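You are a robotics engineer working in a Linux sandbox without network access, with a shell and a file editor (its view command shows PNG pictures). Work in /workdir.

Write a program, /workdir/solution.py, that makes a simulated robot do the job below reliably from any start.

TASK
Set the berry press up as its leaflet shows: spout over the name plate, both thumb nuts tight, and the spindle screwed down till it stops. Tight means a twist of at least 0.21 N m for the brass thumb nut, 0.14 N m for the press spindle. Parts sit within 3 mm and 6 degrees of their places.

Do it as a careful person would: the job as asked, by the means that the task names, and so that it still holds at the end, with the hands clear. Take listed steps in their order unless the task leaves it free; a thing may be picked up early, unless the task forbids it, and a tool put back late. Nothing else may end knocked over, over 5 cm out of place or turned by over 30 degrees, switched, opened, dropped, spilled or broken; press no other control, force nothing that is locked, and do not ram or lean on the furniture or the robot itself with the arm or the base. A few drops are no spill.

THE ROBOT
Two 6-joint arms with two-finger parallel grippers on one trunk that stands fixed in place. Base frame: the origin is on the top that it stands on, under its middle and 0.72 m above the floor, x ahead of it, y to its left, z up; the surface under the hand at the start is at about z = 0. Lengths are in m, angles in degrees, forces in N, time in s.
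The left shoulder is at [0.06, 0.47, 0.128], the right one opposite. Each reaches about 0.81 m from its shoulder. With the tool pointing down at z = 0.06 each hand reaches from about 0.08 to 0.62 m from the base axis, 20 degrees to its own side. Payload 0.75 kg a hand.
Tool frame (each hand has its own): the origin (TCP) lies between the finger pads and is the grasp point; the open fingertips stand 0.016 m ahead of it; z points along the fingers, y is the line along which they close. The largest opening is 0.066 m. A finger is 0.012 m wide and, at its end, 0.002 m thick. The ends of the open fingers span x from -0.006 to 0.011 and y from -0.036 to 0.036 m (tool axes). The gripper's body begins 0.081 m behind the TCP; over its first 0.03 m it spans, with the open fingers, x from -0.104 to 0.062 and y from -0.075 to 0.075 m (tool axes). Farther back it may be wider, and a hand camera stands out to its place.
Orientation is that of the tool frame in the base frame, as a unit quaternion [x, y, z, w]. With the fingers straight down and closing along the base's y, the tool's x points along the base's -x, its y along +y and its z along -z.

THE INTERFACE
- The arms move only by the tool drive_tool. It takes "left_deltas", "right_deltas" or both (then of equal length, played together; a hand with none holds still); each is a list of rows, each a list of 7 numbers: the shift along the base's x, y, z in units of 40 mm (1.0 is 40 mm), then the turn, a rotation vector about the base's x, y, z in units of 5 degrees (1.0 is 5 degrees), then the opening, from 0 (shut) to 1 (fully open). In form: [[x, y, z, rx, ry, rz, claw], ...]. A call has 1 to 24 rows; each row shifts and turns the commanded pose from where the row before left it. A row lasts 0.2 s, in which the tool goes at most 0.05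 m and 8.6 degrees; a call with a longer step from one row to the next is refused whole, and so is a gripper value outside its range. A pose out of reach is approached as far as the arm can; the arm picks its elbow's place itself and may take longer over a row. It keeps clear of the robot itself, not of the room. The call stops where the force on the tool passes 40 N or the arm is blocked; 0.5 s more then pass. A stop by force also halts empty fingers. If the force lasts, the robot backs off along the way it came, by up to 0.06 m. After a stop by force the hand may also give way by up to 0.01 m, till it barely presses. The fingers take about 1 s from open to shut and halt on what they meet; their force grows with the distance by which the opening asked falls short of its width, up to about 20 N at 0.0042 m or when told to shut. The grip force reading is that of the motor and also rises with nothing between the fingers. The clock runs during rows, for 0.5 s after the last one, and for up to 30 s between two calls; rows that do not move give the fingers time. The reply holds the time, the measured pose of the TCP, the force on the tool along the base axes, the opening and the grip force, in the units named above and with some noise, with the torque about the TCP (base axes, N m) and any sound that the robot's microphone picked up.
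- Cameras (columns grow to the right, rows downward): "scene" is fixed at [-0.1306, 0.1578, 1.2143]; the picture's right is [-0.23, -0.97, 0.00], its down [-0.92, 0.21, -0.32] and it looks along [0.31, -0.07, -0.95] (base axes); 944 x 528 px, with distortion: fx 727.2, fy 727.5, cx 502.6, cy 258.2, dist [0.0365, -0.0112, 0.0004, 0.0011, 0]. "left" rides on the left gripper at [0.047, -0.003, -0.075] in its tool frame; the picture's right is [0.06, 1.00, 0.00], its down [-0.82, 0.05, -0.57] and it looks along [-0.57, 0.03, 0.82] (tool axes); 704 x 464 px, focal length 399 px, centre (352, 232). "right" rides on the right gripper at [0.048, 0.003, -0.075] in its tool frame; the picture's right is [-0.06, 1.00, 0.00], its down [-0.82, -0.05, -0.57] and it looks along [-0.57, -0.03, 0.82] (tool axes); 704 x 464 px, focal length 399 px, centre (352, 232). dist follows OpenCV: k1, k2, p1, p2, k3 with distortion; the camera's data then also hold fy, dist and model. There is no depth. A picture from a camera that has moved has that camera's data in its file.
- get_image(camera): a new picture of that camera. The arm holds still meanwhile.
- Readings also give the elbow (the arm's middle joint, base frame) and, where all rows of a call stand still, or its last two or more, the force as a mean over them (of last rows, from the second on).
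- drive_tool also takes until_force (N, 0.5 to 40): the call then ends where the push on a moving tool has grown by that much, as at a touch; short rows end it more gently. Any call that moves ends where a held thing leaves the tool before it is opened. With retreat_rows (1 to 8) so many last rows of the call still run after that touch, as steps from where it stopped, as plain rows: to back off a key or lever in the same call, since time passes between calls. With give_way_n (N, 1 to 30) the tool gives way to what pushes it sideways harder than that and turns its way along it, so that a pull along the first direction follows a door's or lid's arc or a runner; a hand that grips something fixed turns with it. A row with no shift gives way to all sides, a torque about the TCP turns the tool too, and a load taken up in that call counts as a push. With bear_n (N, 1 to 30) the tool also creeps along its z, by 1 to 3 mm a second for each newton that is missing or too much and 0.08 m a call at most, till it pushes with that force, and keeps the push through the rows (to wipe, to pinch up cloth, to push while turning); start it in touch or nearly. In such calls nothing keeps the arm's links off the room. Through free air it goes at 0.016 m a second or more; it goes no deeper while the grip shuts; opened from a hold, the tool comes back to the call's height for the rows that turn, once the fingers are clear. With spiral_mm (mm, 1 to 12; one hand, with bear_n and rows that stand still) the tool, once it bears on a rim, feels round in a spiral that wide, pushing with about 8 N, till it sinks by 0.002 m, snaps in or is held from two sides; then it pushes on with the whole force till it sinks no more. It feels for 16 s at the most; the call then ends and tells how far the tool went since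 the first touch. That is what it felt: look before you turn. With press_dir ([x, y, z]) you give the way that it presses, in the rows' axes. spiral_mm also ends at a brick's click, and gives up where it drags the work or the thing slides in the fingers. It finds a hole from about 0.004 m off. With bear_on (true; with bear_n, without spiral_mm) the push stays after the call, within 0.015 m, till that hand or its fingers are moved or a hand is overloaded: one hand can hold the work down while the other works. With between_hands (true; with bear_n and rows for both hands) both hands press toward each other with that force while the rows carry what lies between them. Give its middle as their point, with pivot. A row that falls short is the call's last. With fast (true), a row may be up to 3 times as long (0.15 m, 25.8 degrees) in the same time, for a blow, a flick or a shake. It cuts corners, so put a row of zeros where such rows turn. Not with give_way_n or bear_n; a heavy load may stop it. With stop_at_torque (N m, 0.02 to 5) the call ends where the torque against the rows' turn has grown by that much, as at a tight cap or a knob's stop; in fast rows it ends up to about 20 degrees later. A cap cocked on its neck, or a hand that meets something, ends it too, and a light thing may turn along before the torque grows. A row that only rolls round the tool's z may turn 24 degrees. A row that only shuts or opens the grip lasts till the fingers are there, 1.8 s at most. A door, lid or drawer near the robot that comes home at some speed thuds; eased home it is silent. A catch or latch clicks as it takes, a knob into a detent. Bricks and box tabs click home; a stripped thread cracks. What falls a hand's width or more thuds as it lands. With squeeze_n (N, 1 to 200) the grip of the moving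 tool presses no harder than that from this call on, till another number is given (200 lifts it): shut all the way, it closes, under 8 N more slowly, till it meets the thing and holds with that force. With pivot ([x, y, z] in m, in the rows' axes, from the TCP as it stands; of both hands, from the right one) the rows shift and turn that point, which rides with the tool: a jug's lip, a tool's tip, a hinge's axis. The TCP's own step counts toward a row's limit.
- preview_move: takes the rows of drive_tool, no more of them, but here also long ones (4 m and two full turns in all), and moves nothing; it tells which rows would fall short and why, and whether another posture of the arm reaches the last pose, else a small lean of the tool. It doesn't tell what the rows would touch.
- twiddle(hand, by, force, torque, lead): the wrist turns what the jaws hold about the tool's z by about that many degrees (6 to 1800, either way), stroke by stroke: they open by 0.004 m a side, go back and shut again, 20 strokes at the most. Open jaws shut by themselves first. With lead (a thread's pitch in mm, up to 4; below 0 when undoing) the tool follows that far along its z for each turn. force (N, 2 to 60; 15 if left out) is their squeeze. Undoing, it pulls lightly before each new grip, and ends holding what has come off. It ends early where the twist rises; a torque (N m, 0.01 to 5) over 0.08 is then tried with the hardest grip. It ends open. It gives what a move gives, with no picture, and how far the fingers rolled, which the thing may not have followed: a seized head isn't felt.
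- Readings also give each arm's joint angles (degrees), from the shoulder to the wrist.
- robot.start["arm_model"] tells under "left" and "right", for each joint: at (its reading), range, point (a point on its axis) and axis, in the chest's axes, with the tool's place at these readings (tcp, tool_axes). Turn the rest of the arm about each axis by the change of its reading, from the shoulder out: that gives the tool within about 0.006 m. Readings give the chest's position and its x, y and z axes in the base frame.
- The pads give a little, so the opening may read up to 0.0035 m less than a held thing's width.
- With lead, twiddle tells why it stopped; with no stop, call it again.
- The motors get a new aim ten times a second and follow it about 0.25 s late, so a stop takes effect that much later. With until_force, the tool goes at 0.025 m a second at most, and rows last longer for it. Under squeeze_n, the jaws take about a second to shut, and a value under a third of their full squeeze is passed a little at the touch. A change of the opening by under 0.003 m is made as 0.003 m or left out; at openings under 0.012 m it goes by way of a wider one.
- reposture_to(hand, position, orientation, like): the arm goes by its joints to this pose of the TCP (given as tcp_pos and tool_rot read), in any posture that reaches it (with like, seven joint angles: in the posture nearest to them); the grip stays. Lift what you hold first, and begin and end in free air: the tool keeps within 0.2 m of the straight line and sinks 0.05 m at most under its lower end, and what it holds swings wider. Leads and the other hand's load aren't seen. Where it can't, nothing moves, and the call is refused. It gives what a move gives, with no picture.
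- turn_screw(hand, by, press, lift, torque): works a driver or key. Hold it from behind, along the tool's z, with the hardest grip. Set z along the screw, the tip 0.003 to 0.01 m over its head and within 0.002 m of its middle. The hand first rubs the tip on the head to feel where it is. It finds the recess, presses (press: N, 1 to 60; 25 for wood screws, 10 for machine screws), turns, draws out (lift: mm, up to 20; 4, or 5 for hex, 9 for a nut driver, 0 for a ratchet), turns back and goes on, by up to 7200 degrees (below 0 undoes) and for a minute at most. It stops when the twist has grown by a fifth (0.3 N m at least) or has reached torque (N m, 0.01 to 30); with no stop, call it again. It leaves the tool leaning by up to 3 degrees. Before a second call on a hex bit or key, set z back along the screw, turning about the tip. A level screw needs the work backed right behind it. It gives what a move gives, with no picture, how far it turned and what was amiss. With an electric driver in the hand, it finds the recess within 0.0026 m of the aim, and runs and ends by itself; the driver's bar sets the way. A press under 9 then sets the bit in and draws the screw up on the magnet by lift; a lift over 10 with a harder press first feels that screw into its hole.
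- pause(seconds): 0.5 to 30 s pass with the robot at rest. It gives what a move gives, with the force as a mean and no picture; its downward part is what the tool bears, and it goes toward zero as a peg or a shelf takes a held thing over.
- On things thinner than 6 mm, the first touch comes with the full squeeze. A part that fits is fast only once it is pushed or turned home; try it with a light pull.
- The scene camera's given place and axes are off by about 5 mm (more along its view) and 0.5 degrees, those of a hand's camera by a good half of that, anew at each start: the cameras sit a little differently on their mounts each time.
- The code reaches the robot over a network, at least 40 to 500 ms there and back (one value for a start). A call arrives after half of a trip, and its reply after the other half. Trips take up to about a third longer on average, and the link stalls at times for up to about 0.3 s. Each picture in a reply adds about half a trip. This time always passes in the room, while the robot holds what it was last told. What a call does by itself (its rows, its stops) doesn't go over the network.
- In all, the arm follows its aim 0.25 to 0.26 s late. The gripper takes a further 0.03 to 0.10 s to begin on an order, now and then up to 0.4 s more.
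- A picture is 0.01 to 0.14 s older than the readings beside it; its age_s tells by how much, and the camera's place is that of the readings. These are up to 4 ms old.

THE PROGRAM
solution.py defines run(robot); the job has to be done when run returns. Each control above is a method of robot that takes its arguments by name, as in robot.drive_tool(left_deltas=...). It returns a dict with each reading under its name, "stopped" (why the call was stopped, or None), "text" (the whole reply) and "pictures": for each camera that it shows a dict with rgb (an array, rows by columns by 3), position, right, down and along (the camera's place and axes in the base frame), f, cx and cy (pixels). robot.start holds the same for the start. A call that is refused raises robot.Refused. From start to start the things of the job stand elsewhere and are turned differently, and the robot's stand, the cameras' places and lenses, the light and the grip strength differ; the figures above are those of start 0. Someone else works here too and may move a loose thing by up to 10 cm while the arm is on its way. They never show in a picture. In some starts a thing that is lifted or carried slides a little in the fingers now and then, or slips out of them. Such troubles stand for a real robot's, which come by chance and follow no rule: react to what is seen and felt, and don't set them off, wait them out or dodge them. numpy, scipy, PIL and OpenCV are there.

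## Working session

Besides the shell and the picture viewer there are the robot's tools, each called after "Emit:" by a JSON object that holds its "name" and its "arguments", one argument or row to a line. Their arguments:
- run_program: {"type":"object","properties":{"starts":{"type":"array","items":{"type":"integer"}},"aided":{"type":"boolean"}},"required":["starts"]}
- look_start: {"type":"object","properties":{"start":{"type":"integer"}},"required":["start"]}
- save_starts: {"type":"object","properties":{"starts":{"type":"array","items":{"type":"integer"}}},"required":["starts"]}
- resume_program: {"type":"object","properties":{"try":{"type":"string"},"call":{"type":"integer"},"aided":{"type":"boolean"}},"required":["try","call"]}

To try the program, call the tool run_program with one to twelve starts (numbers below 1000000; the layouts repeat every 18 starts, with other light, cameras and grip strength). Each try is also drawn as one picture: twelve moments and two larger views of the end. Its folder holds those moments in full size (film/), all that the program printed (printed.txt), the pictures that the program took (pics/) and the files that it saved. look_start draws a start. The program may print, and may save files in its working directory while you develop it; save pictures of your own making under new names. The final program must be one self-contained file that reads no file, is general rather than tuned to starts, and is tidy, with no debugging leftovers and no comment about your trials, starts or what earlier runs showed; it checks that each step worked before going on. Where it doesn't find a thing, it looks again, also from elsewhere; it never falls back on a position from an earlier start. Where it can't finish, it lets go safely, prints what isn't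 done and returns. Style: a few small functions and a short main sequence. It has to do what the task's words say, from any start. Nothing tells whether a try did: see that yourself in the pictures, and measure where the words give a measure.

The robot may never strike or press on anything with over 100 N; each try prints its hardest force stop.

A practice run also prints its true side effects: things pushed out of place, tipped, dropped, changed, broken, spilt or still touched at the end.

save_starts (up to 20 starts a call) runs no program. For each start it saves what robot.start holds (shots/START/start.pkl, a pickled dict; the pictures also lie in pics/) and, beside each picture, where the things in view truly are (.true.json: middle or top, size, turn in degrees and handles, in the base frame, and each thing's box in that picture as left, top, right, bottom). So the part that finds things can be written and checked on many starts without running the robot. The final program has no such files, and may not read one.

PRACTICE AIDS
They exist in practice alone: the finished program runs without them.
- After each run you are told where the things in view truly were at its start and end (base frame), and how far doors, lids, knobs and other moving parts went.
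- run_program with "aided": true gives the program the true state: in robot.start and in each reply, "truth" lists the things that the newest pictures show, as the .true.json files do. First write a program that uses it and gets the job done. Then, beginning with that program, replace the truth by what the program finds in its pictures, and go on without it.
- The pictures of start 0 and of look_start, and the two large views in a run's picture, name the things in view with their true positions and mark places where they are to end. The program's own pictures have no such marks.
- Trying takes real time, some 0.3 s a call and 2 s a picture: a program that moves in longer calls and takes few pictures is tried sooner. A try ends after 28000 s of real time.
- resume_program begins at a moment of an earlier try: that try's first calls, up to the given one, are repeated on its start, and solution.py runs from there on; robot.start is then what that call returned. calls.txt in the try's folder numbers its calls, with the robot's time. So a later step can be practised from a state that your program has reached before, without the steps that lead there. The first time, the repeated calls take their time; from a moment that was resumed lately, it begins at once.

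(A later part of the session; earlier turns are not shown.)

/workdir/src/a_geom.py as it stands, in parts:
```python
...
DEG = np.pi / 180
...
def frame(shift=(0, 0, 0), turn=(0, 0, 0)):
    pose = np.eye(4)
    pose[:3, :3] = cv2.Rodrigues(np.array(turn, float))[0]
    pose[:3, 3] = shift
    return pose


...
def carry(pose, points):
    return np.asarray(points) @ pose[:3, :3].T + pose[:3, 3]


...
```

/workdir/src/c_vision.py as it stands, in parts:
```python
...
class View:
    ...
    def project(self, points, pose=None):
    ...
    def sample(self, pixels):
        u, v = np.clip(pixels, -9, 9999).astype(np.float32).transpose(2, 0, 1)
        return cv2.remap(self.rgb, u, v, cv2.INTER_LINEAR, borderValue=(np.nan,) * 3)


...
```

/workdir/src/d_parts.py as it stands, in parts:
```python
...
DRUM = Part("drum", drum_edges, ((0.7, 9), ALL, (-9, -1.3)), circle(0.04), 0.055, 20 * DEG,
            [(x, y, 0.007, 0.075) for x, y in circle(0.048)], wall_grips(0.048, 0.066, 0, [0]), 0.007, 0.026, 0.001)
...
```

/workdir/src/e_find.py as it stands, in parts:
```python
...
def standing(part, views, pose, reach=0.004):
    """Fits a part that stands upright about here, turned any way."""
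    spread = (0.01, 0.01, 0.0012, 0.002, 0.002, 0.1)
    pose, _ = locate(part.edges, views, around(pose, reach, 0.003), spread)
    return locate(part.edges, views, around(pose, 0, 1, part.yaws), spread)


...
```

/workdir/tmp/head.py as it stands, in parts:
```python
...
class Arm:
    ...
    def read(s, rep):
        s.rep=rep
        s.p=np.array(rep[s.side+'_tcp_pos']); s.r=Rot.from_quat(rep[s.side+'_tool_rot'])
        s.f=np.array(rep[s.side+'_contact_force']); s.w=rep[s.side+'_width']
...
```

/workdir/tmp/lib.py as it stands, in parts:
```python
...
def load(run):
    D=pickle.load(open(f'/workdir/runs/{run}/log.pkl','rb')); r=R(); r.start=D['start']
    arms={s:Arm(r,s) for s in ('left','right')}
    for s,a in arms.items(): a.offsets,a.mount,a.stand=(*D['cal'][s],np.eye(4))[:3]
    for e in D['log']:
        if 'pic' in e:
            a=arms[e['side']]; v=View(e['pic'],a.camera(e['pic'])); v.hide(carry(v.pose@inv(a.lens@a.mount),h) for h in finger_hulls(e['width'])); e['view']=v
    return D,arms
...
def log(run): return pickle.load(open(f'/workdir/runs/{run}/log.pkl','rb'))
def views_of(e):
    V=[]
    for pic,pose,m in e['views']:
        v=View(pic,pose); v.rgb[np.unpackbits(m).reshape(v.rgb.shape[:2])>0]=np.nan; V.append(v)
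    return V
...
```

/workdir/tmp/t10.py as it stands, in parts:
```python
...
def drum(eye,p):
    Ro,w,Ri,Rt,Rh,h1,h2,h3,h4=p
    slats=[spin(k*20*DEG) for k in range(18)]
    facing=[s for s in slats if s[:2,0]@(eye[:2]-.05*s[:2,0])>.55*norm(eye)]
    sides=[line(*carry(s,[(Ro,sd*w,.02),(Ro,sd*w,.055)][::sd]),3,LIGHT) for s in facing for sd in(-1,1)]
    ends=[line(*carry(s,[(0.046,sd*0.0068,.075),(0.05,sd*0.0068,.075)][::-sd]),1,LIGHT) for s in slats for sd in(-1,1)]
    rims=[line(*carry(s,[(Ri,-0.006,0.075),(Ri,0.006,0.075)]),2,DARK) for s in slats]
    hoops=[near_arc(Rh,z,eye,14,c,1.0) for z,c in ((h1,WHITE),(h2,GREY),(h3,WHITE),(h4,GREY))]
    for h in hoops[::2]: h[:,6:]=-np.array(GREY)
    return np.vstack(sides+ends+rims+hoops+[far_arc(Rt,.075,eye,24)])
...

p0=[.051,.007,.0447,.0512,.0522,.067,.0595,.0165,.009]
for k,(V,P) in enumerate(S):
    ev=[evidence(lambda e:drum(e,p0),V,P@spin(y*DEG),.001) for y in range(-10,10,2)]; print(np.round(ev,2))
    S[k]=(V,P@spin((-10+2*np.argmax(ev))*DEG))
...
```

View /workdir/tmp/m.png

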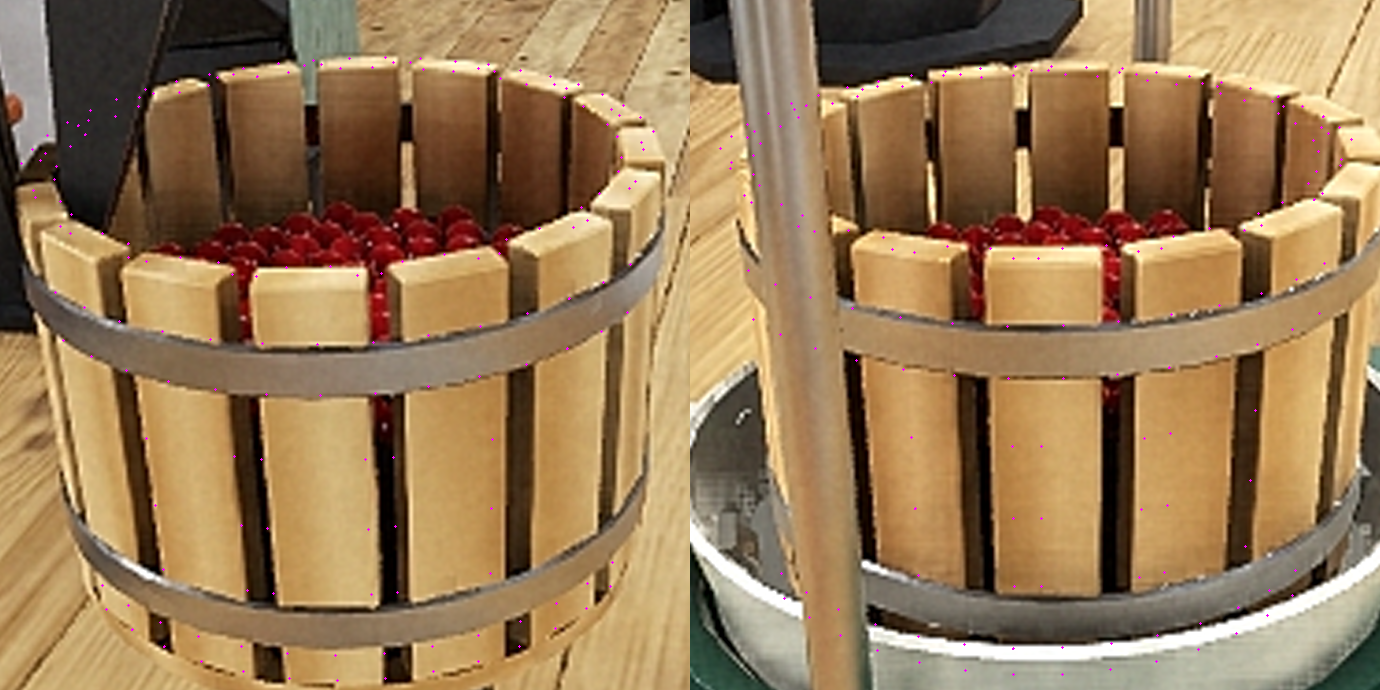

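```bash
cd /workdir && sed -i 's/k\*20\*DEG) for k in range(18)/k*22.5*DEG) for k in range(16)/; s/sd\*0.0068/sd*w/g; s/p0=\[.051,.007,/p0=[.051,.008,/; s/range(-10,10,2)/range(-10,13,2)/' tmp/t10.py && python3 tmp/t10.py
```

```text
[0.62 0.7  0.74 0.64 0.56 0.56 0.56 0.56 0.57 0.56 0.57 0.61]
[0.56 0.59 0.6  0.57 0.59 0.59 0.51 0.51 0.52 0.53 0.56 0.56]
[0.64 0.68 0.68 0.65 0.59 0.56 0.56 0.57 0.56 0.6  0.59 0.63]
[0.69 0.71 0.69 0.67 0.67 0.6  0.6  0.61 0.61 0.61 0.64 0.68]
[0.7  0.57 0.53 0.5  0.49 0.52 0.53 0.48 0.5  0.5  0.55 0.7 ]
dims [50.93  7.82 44.59 51.31 52.33 67.53 59.52 13.91  8.67] n 788 inl 0.71
[  -2.8    1.2  168.    -2.     2.6 -167.3] [-1.2 -1.1 -0.2 -0.3  0.2 -0.9]
[  -1.5    1.6   61.2    0.3    0.9 -167.2] [-2.  -1.6 -0.4 -0.6  0.2 -0.6]
[   4.4    1.6   26.9    0.4    1.1 -166.3] [-3.1 -2.1 -0.5 -0.7  0.3 -1.6]
[   2.1   -1.3   26.8   -0.1    0.1 -166.7] [-0.8 -0.7 -0.3 -0.3  0.2  0.2]
[ -71.2  420.6   -1.8    0.6   -0.6 -113.6] [-0.3  0.7 -0.2  0.7  0.3 -0.2]
```

View /workdir/tmp/m.png

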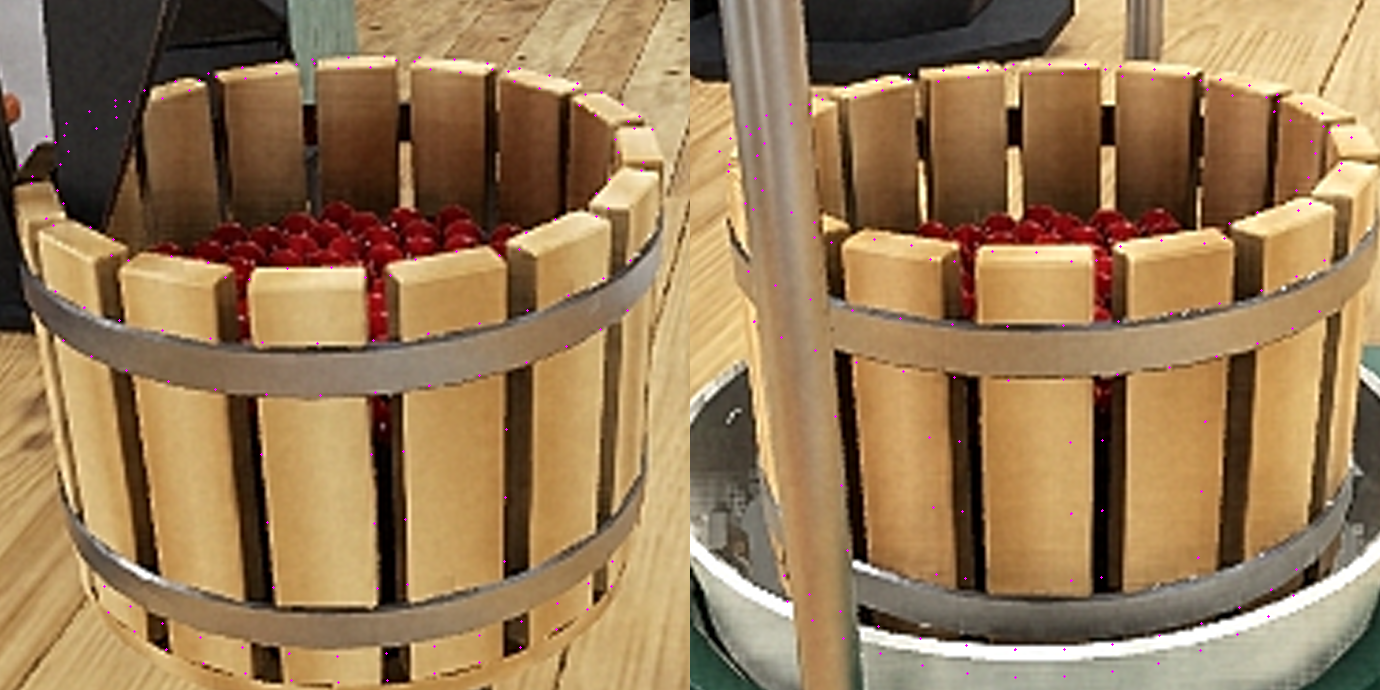

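```bash
cd /workdir && cat > tmp/t11.py <<'E'
exec(open('/workdir/tmp/lib.py').read())
ims=[]
a=np.linspace(0,2*np.pi,1400,endpoint=False)
for run in('007_start0','008_start2','008_start5'):
    D=load(run)[0]; e=[e for e in D['log'] if e['tag']=='close' and 'drum' in e['thing']['name']][0]; t=e['thing']; v=e['view']
    P,_=standing(DRUM,[v],frame((*t['centre'][:2],0)),.009); P=frame(P[:3,3],(0,0,t['yaw']*DEG))
    r=np.linspace(.04,.056,70)[:,None]; pts=np.stack([r*np.cos(a),r*np.sin(a),0*r*a+.075],-1)
    ims.append(np.nan_to_num(v.sample(v.project(carry(P,pts)))))
L=log('019_start0'); e=L[9]
for v in views_of(e):
    z=np.linspace(.078,0,170)[:,None]; pts=np.stack([.0512*np.cos(a)+0*z,.0512*np.sin(a)+0*z,z+0*a],-1)
    ims.append(np.nan_to_num(v.sample(v.project(carry(e['pose'],pts)))))
im=np.clip(np.vstack(ims)*[190,160,100],0,255).astype(np.uint8)[...,::-1]; cv2.imwrite('tmp/m.png',im)
E
python3 tmp/t11.py
```

```text
Traceback (most recent call last):
  File "/workdir/tmp/t11.py", line 5, in <module>
    D=load(run)[0]; e=[e for e in D['log'] if e['tag']=='close' and 'drum' in e['thing']['name']][0]; t=e['thing']; v=e['view']
                      ~~~~~~~~~~~~~~~~~~~~~~~~~~~~~~~~~~~~~~~~~~~~~~~~~~~~~~~~~~~~~~~~~~~~~~~~~~~^^^
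IndexError: list index out of range
```

View /workdir/tmp/m.png

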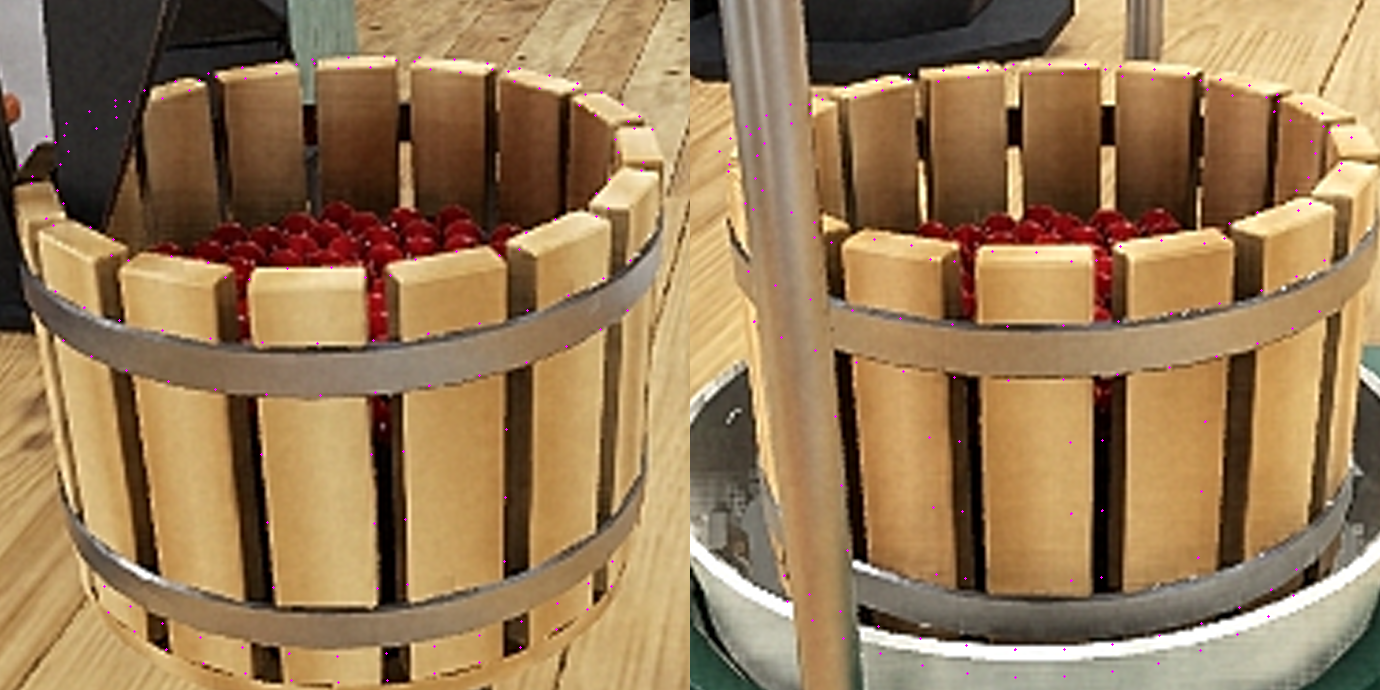

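```bash
cd /workdir && python3 - <<'E'
s=open('tmp/t11.py').read()
s=s.replace("for run in('007_start0','008_start2','008_start5'):\n    D=load(run)[0]; e=[e for e in D['log'] if e['tag']=='close' and 'drum' in e['thing']['name']][0]; t=","for e in [e for run in('007_start15','008_start2','008_start5','008_start12') for e in load(run)[0]['log'] if e['tag']=='close' and 'drum' in e['thing']['name']][:3]:\n    t=")
open('tmp/t11.py','w').write(s)
E
python3 tmp/t11.py
```

```text
(no output)
```

View /workdir/tmp/m.png

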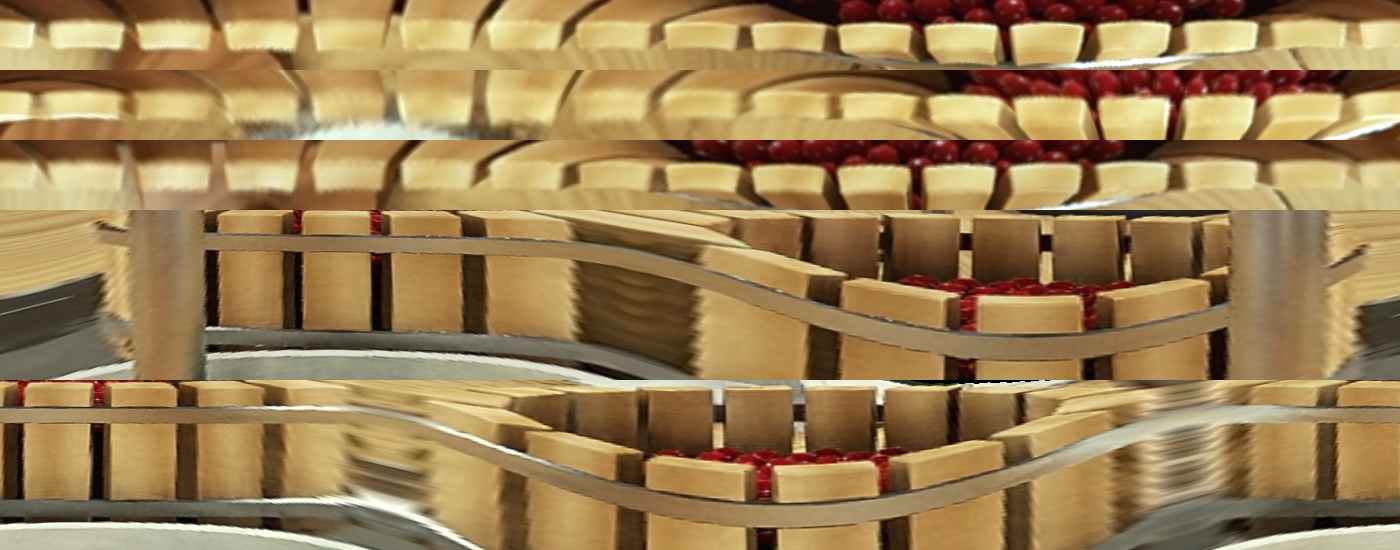

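```bash
cd /workdir && cat build.sh && wc -l src/*.py dev/*.py tmp/*.py && cat src/a_geom.py src/b_arm.py
```

```text
#!/bin/bash
cd /workdir; cat src/*.py "$@" > solution.py; python3 -m py_compile solution.py && echo built $(wc -l < solution.py)
    90 src/a_geom.py
   153 src/b_arm.py
   135 src/c_vision.py
   127 src/d_parts.py
   159 src/e_find.py
    78 src/f_plan.py
   193 src/g_task.py
    54 dev/collect.py
    70 dev/dev.py
    11 dev/e1.py
    14 dev/e2.py
    12 tmp/b0.py
    41 tmp/b1.py
    32 tmp/b2.py
    16 tmp/b3.py
    34 tmp/b4.py
    19 tmp/b5.py
    17 tmp/b6.py
    16 tmp/b7.py
    17 tmp/c1.py
    74 tmp/dims.py
    21 tmp/fit.py
    26 tmp/head.py
    11 tmp/k1.py
    22 tmp/kin.py
    35 tmp/kin2.py
    33 tmp/kin3.py
    41 tmp/kin4.py
    17 tmp/lay.py
    47 tmp/lib.py
    14 tmp/mont.py
    15 tmp/sheet.py
     6 tmp/show.py
    24 tmp/t1.py
    26 tmp/t10.py
    13 tmp/t11.py
    48 tmp/t2.py
    23 tmp/t3.py
    39 tmp/t4.py
    18 tmp/t5.py
    10 tmp/t6.py
    17 tmp/t7.py
    25 tmp/t8.py
    28 tmp/t9.py
    17 tmp/vis0.py
    62 tmp/vis1.py
  2000 total
"""Sets up the berry press: pan, drum, plate, block, columns, yoke, thumb nuts, spindle.

The arms' readings are off by degrees, so both arms are first calibrated on pictures of the press
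base. Each part is then found, picked, measured in the hand by both hand cameras, and lowered home.
Poses are 4 x 4 matrices; lengths are in m and angles in rad unless a name says otherwise.
"""
import itertools
from dataclasses import dataclass
from typing import Callable

import cv2
import numpy as np
from numpy.linalg import inv, norm
from scipy.ndimage import gaussian_filter1d
from scipy.spatial.transform import Rotation

DEG = np.pi / 180


class Trouble(Exception):
    """A step that did not work."""


# ---------------------------------------------------------------- geometry

def frame(shift=(0, 0, 0), turn=(0, 0, 0)):
    pose = np.eye(4)
    pose[:3, :3] = cv2.Rodrigues(np.array(turn, float))[0]
    pose[:3, 3] = shift
    return pose


def spin(yaw):
    return frame(turn=(0, 0, yaw))


def twist(pose):
    return np.r_[pose[:3, 3], Rotation.from_matrix(pose[:3, :3]).as_rotvec()]


def carry(pose, points):
    return np.asarray(points) @ pose[:3, :3].T + pose[:3, 3]


def raised(pose, height):
    return frame((0, 0, height)) @ pose


def heading(pose):
    """Turn about the vertical, read off the y axis, which a leaning tool keeps level."""
    return np.arctan2(-pose[0, 1], pose[1, 1])


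def tilt(pose):
    return np.arccos(np.clip(pose[2, 2], -1, 1))


def wrap(angle, period=2 * np.pi):
    return (angle + period / 2) % period - period / 2


def tool(position, yaw, lean=0.0):
    """A tool pose with the fingers down, their tips swung ahead by lean."""
    return frame(position, (0, 0, yaw)) @ frame(turn=(0, np.pi - lean, 0))


def corners(*spans):
    return np.array(list(itertools.product(*spans)), float)


def circle(radius, count=24):
    angles = np.linspace(0, 2 * np.pi, count, endpoint=False)
    return np.c_[radius * np.cos(angles), radius * np.sin(angles)]


def oblong(half_x, half_y):
    return np.array([(1, -1), (1, 1), (-1, 1), (-1, -1)]) * (half_x, half_y)


def solve(residuals, start, spread, noise, rounds=4):
    """Robust least squares; spread is how far each unknown is expected to lie from zero."""
    x = np.array(start, float)
    for _ in range(rounds):
        r = residuals(x) / noise
        slope = np.array([(residuals(x + step) / noise - r) / 1e-3 for step in np.diag(spread) * 1e-3])
        weighted = slope / (1 + r ** 2)
        x -= spread * np.linalg.solve(weighted @ slope.T + np.eye(len(x)), weighted @ r + x / spread)
    return x


# ---------------------------------------------------------------- arms

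OPENING = 0.066
TIP = 0.016
JOINT_LOW = np.array([-170, -88, 12, -170, 10, -168]) * DEG
JOINT_HIGH = np.array([170, 78, 160, 170, 123, 168]) * DEG


def finger_hulls(width):
    """Convex pieces of both fingers at this opening, in the tool frame."""
    hulls = []
    for side in (-1, 1):
        y = side * (width / 2 + np.array([0, 0.003, 0.02, 0.045]))
        hulls.append(np.r_[corners((-0.007, 0.008), y[:2], [TIP + 0.001]), corners((-0.025, 0.025), y[[0, 2]], [-0.048])])
        hulls.append(corners((-0.028, 0.028), y[[0, 3]], (-0.045, -0.075)))
    return hulls


class Arm:
    """One arm, driven in true coordinates: its readings corrected for its stand and its joint offsets."""

    def __init__(self, robot, side):
        self.robot, self.side = robot, side
        self.inward = -1 if side == "left" else 1  # the way it turns toward the middle
        model = robot.start["arm_model"][side]
        shoulder, elbow, wrist = np.array(model["point"])[[1, 3, 5]]
        self.shoulder = shoulder + robot.start["chest position"]
        self.links = norm([elbow - shoulder, wrist - elbow, model["tcp"] - wrist], axis=1)
        self.stand, self.offsets, self.mount = np.eye(4), np.zeros(6), np.eye(4)
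        self.play = np.zeros(6)  # how far each joint's command lies from the middle of its dead band
        self.claw = 1.0
        self.note(robot.start)
        self.lens = inv(self.reading) @ camera_pose(robot.start["pictures"][side])

    def forward(self, q):
        upper, fore, hand = self.links
        return (frame(self.shoulder, (0, 0, q[0])) @ frame(turn=(0, q[1], 0)) @ frame((0, 0, upper), (0, q[2], 0))
                @ frame((0, 0, fore), (0, 0, q[3])) @ frame(turn=(0, q[4], 0)) @ frame((0, 0, hand), (0, 0, q[5])))

    def joints(self, pose):
        upper, fore, hand = self.links
        wrist = pose[:3, 3] - hand * pose[:3, 2] - self.shoulder
        bend = np.arccos(np.clip((wrist @ wrist - upper ** 2 - fore ** 2) / (2 * upper * fore), -1, 1))
        swing = np.arctan2(wrist[1], wrist[0])
        rise = np.arctan2(norm(wrist[:2]), wrist[2]) - np.arctan2(fore * np.sin(bend), upper + fore * np.cos(bend))
        rest = (spin(swing) @ frame(turn=(0, rise + bend, 0)))[:3, :3].T @ pose[:3, :3]
        return np.array([swing, rise, bend, np.arctan2(rest[1, 2], rest[0, 2]),
                         np.arccos(np.clip(rest[2, 2], -1, 1)), np.arctan2(rest[2, 1], -rest[2, 0])])

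    def true(self, q):
        """The tool's true pose at these joint readings."""
        return self.stand @ self.forward(q + self.offsets)

    def aim(self, pose):
        """The joint readings at which the tool truly has this pose."""
        return self.joints(inv(self.stand) @ pose) - self.offsets

    def azimuth(self, point):
        return np.arctan2(point[1] - self.shoulder[1], point[0] - self.shoulder[0])

    @property
    def pose(self):
        return self.true(self.q)

    def note(self, reply):
        self.reply = reply
        self.reading = frame(reply[self.side + "_tcp_pos"], Rotation.from_quat(reply[self.side + "_tool_rot"]).as_rotvec())
        self.q = self.joints(self.reading)
        self.width = reply[self.side + "_width"]

    def path(self, start, goal, shares):
        """Poses on the straight line, turning the way round that the wrist allows."""
        yaws = [self.azimuth(p[:3, 3]) + wrap(heading(p) - self.azimuth(p[:3, 3])) for p in (start, goal)]
        first, last = spin(-yaws[0]) @ start, spin(-yaws[1]) @ goal
        swing = twist(last @ inv(first))[3:]
        poses = [spin(yaws[0] + s * (yaws[1] - yaws[0])) @ frame(turn=s * swing) @ first for s in shares]
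        for s, pose in zip(shares, poses):
            pose[:3, 3] = start[:3, 3] + s * (goal[:3, 3] - start[:3, 3])
        return poses

    def row(self, shift=(0, 0, 0), turn=(0, 0, 0)):
        return [float(v) for v in (*np.divide(shift, 0.04), *np.divide(turn, 5 * DEG), self.claw)]

    def drive(self, rows, **options):
        for first in range(0, len(rows), 24):
            self.note(self.robot.drive_tool(**{self.side + "_deltas": rows[first:first + 24]}, **options))
            if self.reply["stopped"]:
                break
        return self.reply["stopped"]

    def follow(self, commands, **options):
        """Moves the command through these joint angles."""
        rows = []
        for a, b in itertools.pairwise(map(self.forward, commands)):
            shift, turn = b[:3, 3] - a[:3, 3], twist(b @ inv(a))[3:]
            pieces = int(max(norm(shift) / 0.045, norm(turn) / (8 * DEG))) + 1
            rows += [self.row(shift / pieces, turn / pieces)] * pieces
        return self.drive(rows + [self.row()] * (len(rows) > 3), **options)

    def step(self, goal, pace=0.028, **options):
        """One go at a pose; the command leads each moving joint by its dead band."""
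        start, q = self.pose, self.q
        turn = sum(norm(twist(b @ inv(a))[3:]) for a, b in itertools.pairwise(self.path(start, goal, (0, 0.5, 1))))
        count = int(max(norm(goal[:3, 3] - start[:3, 3]) / pace, turn / (4.5 * DEG))) + 1
        even = np.linspace(0, 1, count + 1)
        route = np.array([self.aim(p) for p in self.path(start, goal, even - 0.04 * np.sin(2 * np.pi * even))])
        band = np.array([0.14, 0.6 + norm(goal[:2, 3] - self.shoulder[:2]), 0.35, 0.15, 0.17, 0.12]) * DEG
        leads = [self.play]
        for change in np.diff(route, axis=0):
            way = np.sign(change) * (abs(change) * count > 0.05 * DEG)
            leads.append(np.where(way, way * np.clip(way * leads[-1], band, band + 0.6 * DEG), leads[-1]))
        commands = np.vstack([q + self.play, q + 0.2 * self.play + 0.8 * leads[1], route[1:] + leads[1:]])
        stopped = self.follow(commands, **options)
        slid = ((self.q - q) * way > np.maximum(0.12 * DEG, 0.5 * abs(route[-1] - q))) | (abs(self.q - q) > 2 * DEG)
        self.play = np.zeros(6) if stopped else np.where(slid, np.sign(leads[-1]) * band, commands[-1] - self.q)
        return stopped

    def relax(self):
        self.follow([self.q + self.play, self.q])
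        self.play = np.zeros(6)

    def miss(self, goal, point=(0, 0, 0)):
        """What a point of the tool frame lacks of its place at the goal."""
        return carry(goal, point) - carry(self.pose, point)

    def move(self, goal, within=0.012, point=(0, 0, 0), tries=4, pace=0.028):
        for _ in range(tries):
            if self.step(goal, pace):
                raise Trouble(f"the {self.side} arm was stopped: {self.reply['stopped']}")
            if norm(self.miss(goal, point) * (1, 1, 0.6)) < within and norm(twist(goal @ inv(self.pose))[3:]) < within * 8:
                return True
        return False

    def grip(self, width, **options):
        self.claw = min(width / OPENING, 1.0)
        self.drive([self.row()] * 3, **options)

    def camera(self, picture):
        """The true pose of the camera that took this picture."""
        return self.true(self.joints(camera_pose(picture) @ inv(self.lens))) @ self.lens @ self.mount

    def look(self):
        picture = self.robot.get_image(camera=self.side)["pictures"][self.side]
        view = View(picture, self.camera(picture))
        view.hide(carry(view.pose @ inv(self.lens @ self.mount), hull) for hull in finger_hulls(self.width))
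        return view

    def facing(self, target, yaw, lean, distance):
        """The tool pose that puts the target between the fingers in the picture, so far from the camera."""
        eye = tool((0, 0, 0), yaw, lean) @ self.lens
        return tool(target - eye[:3, 3] - distance * carry(eye, (0, -0.05, 1)) + distance * eye[:3, 3], yaw, lean)
```

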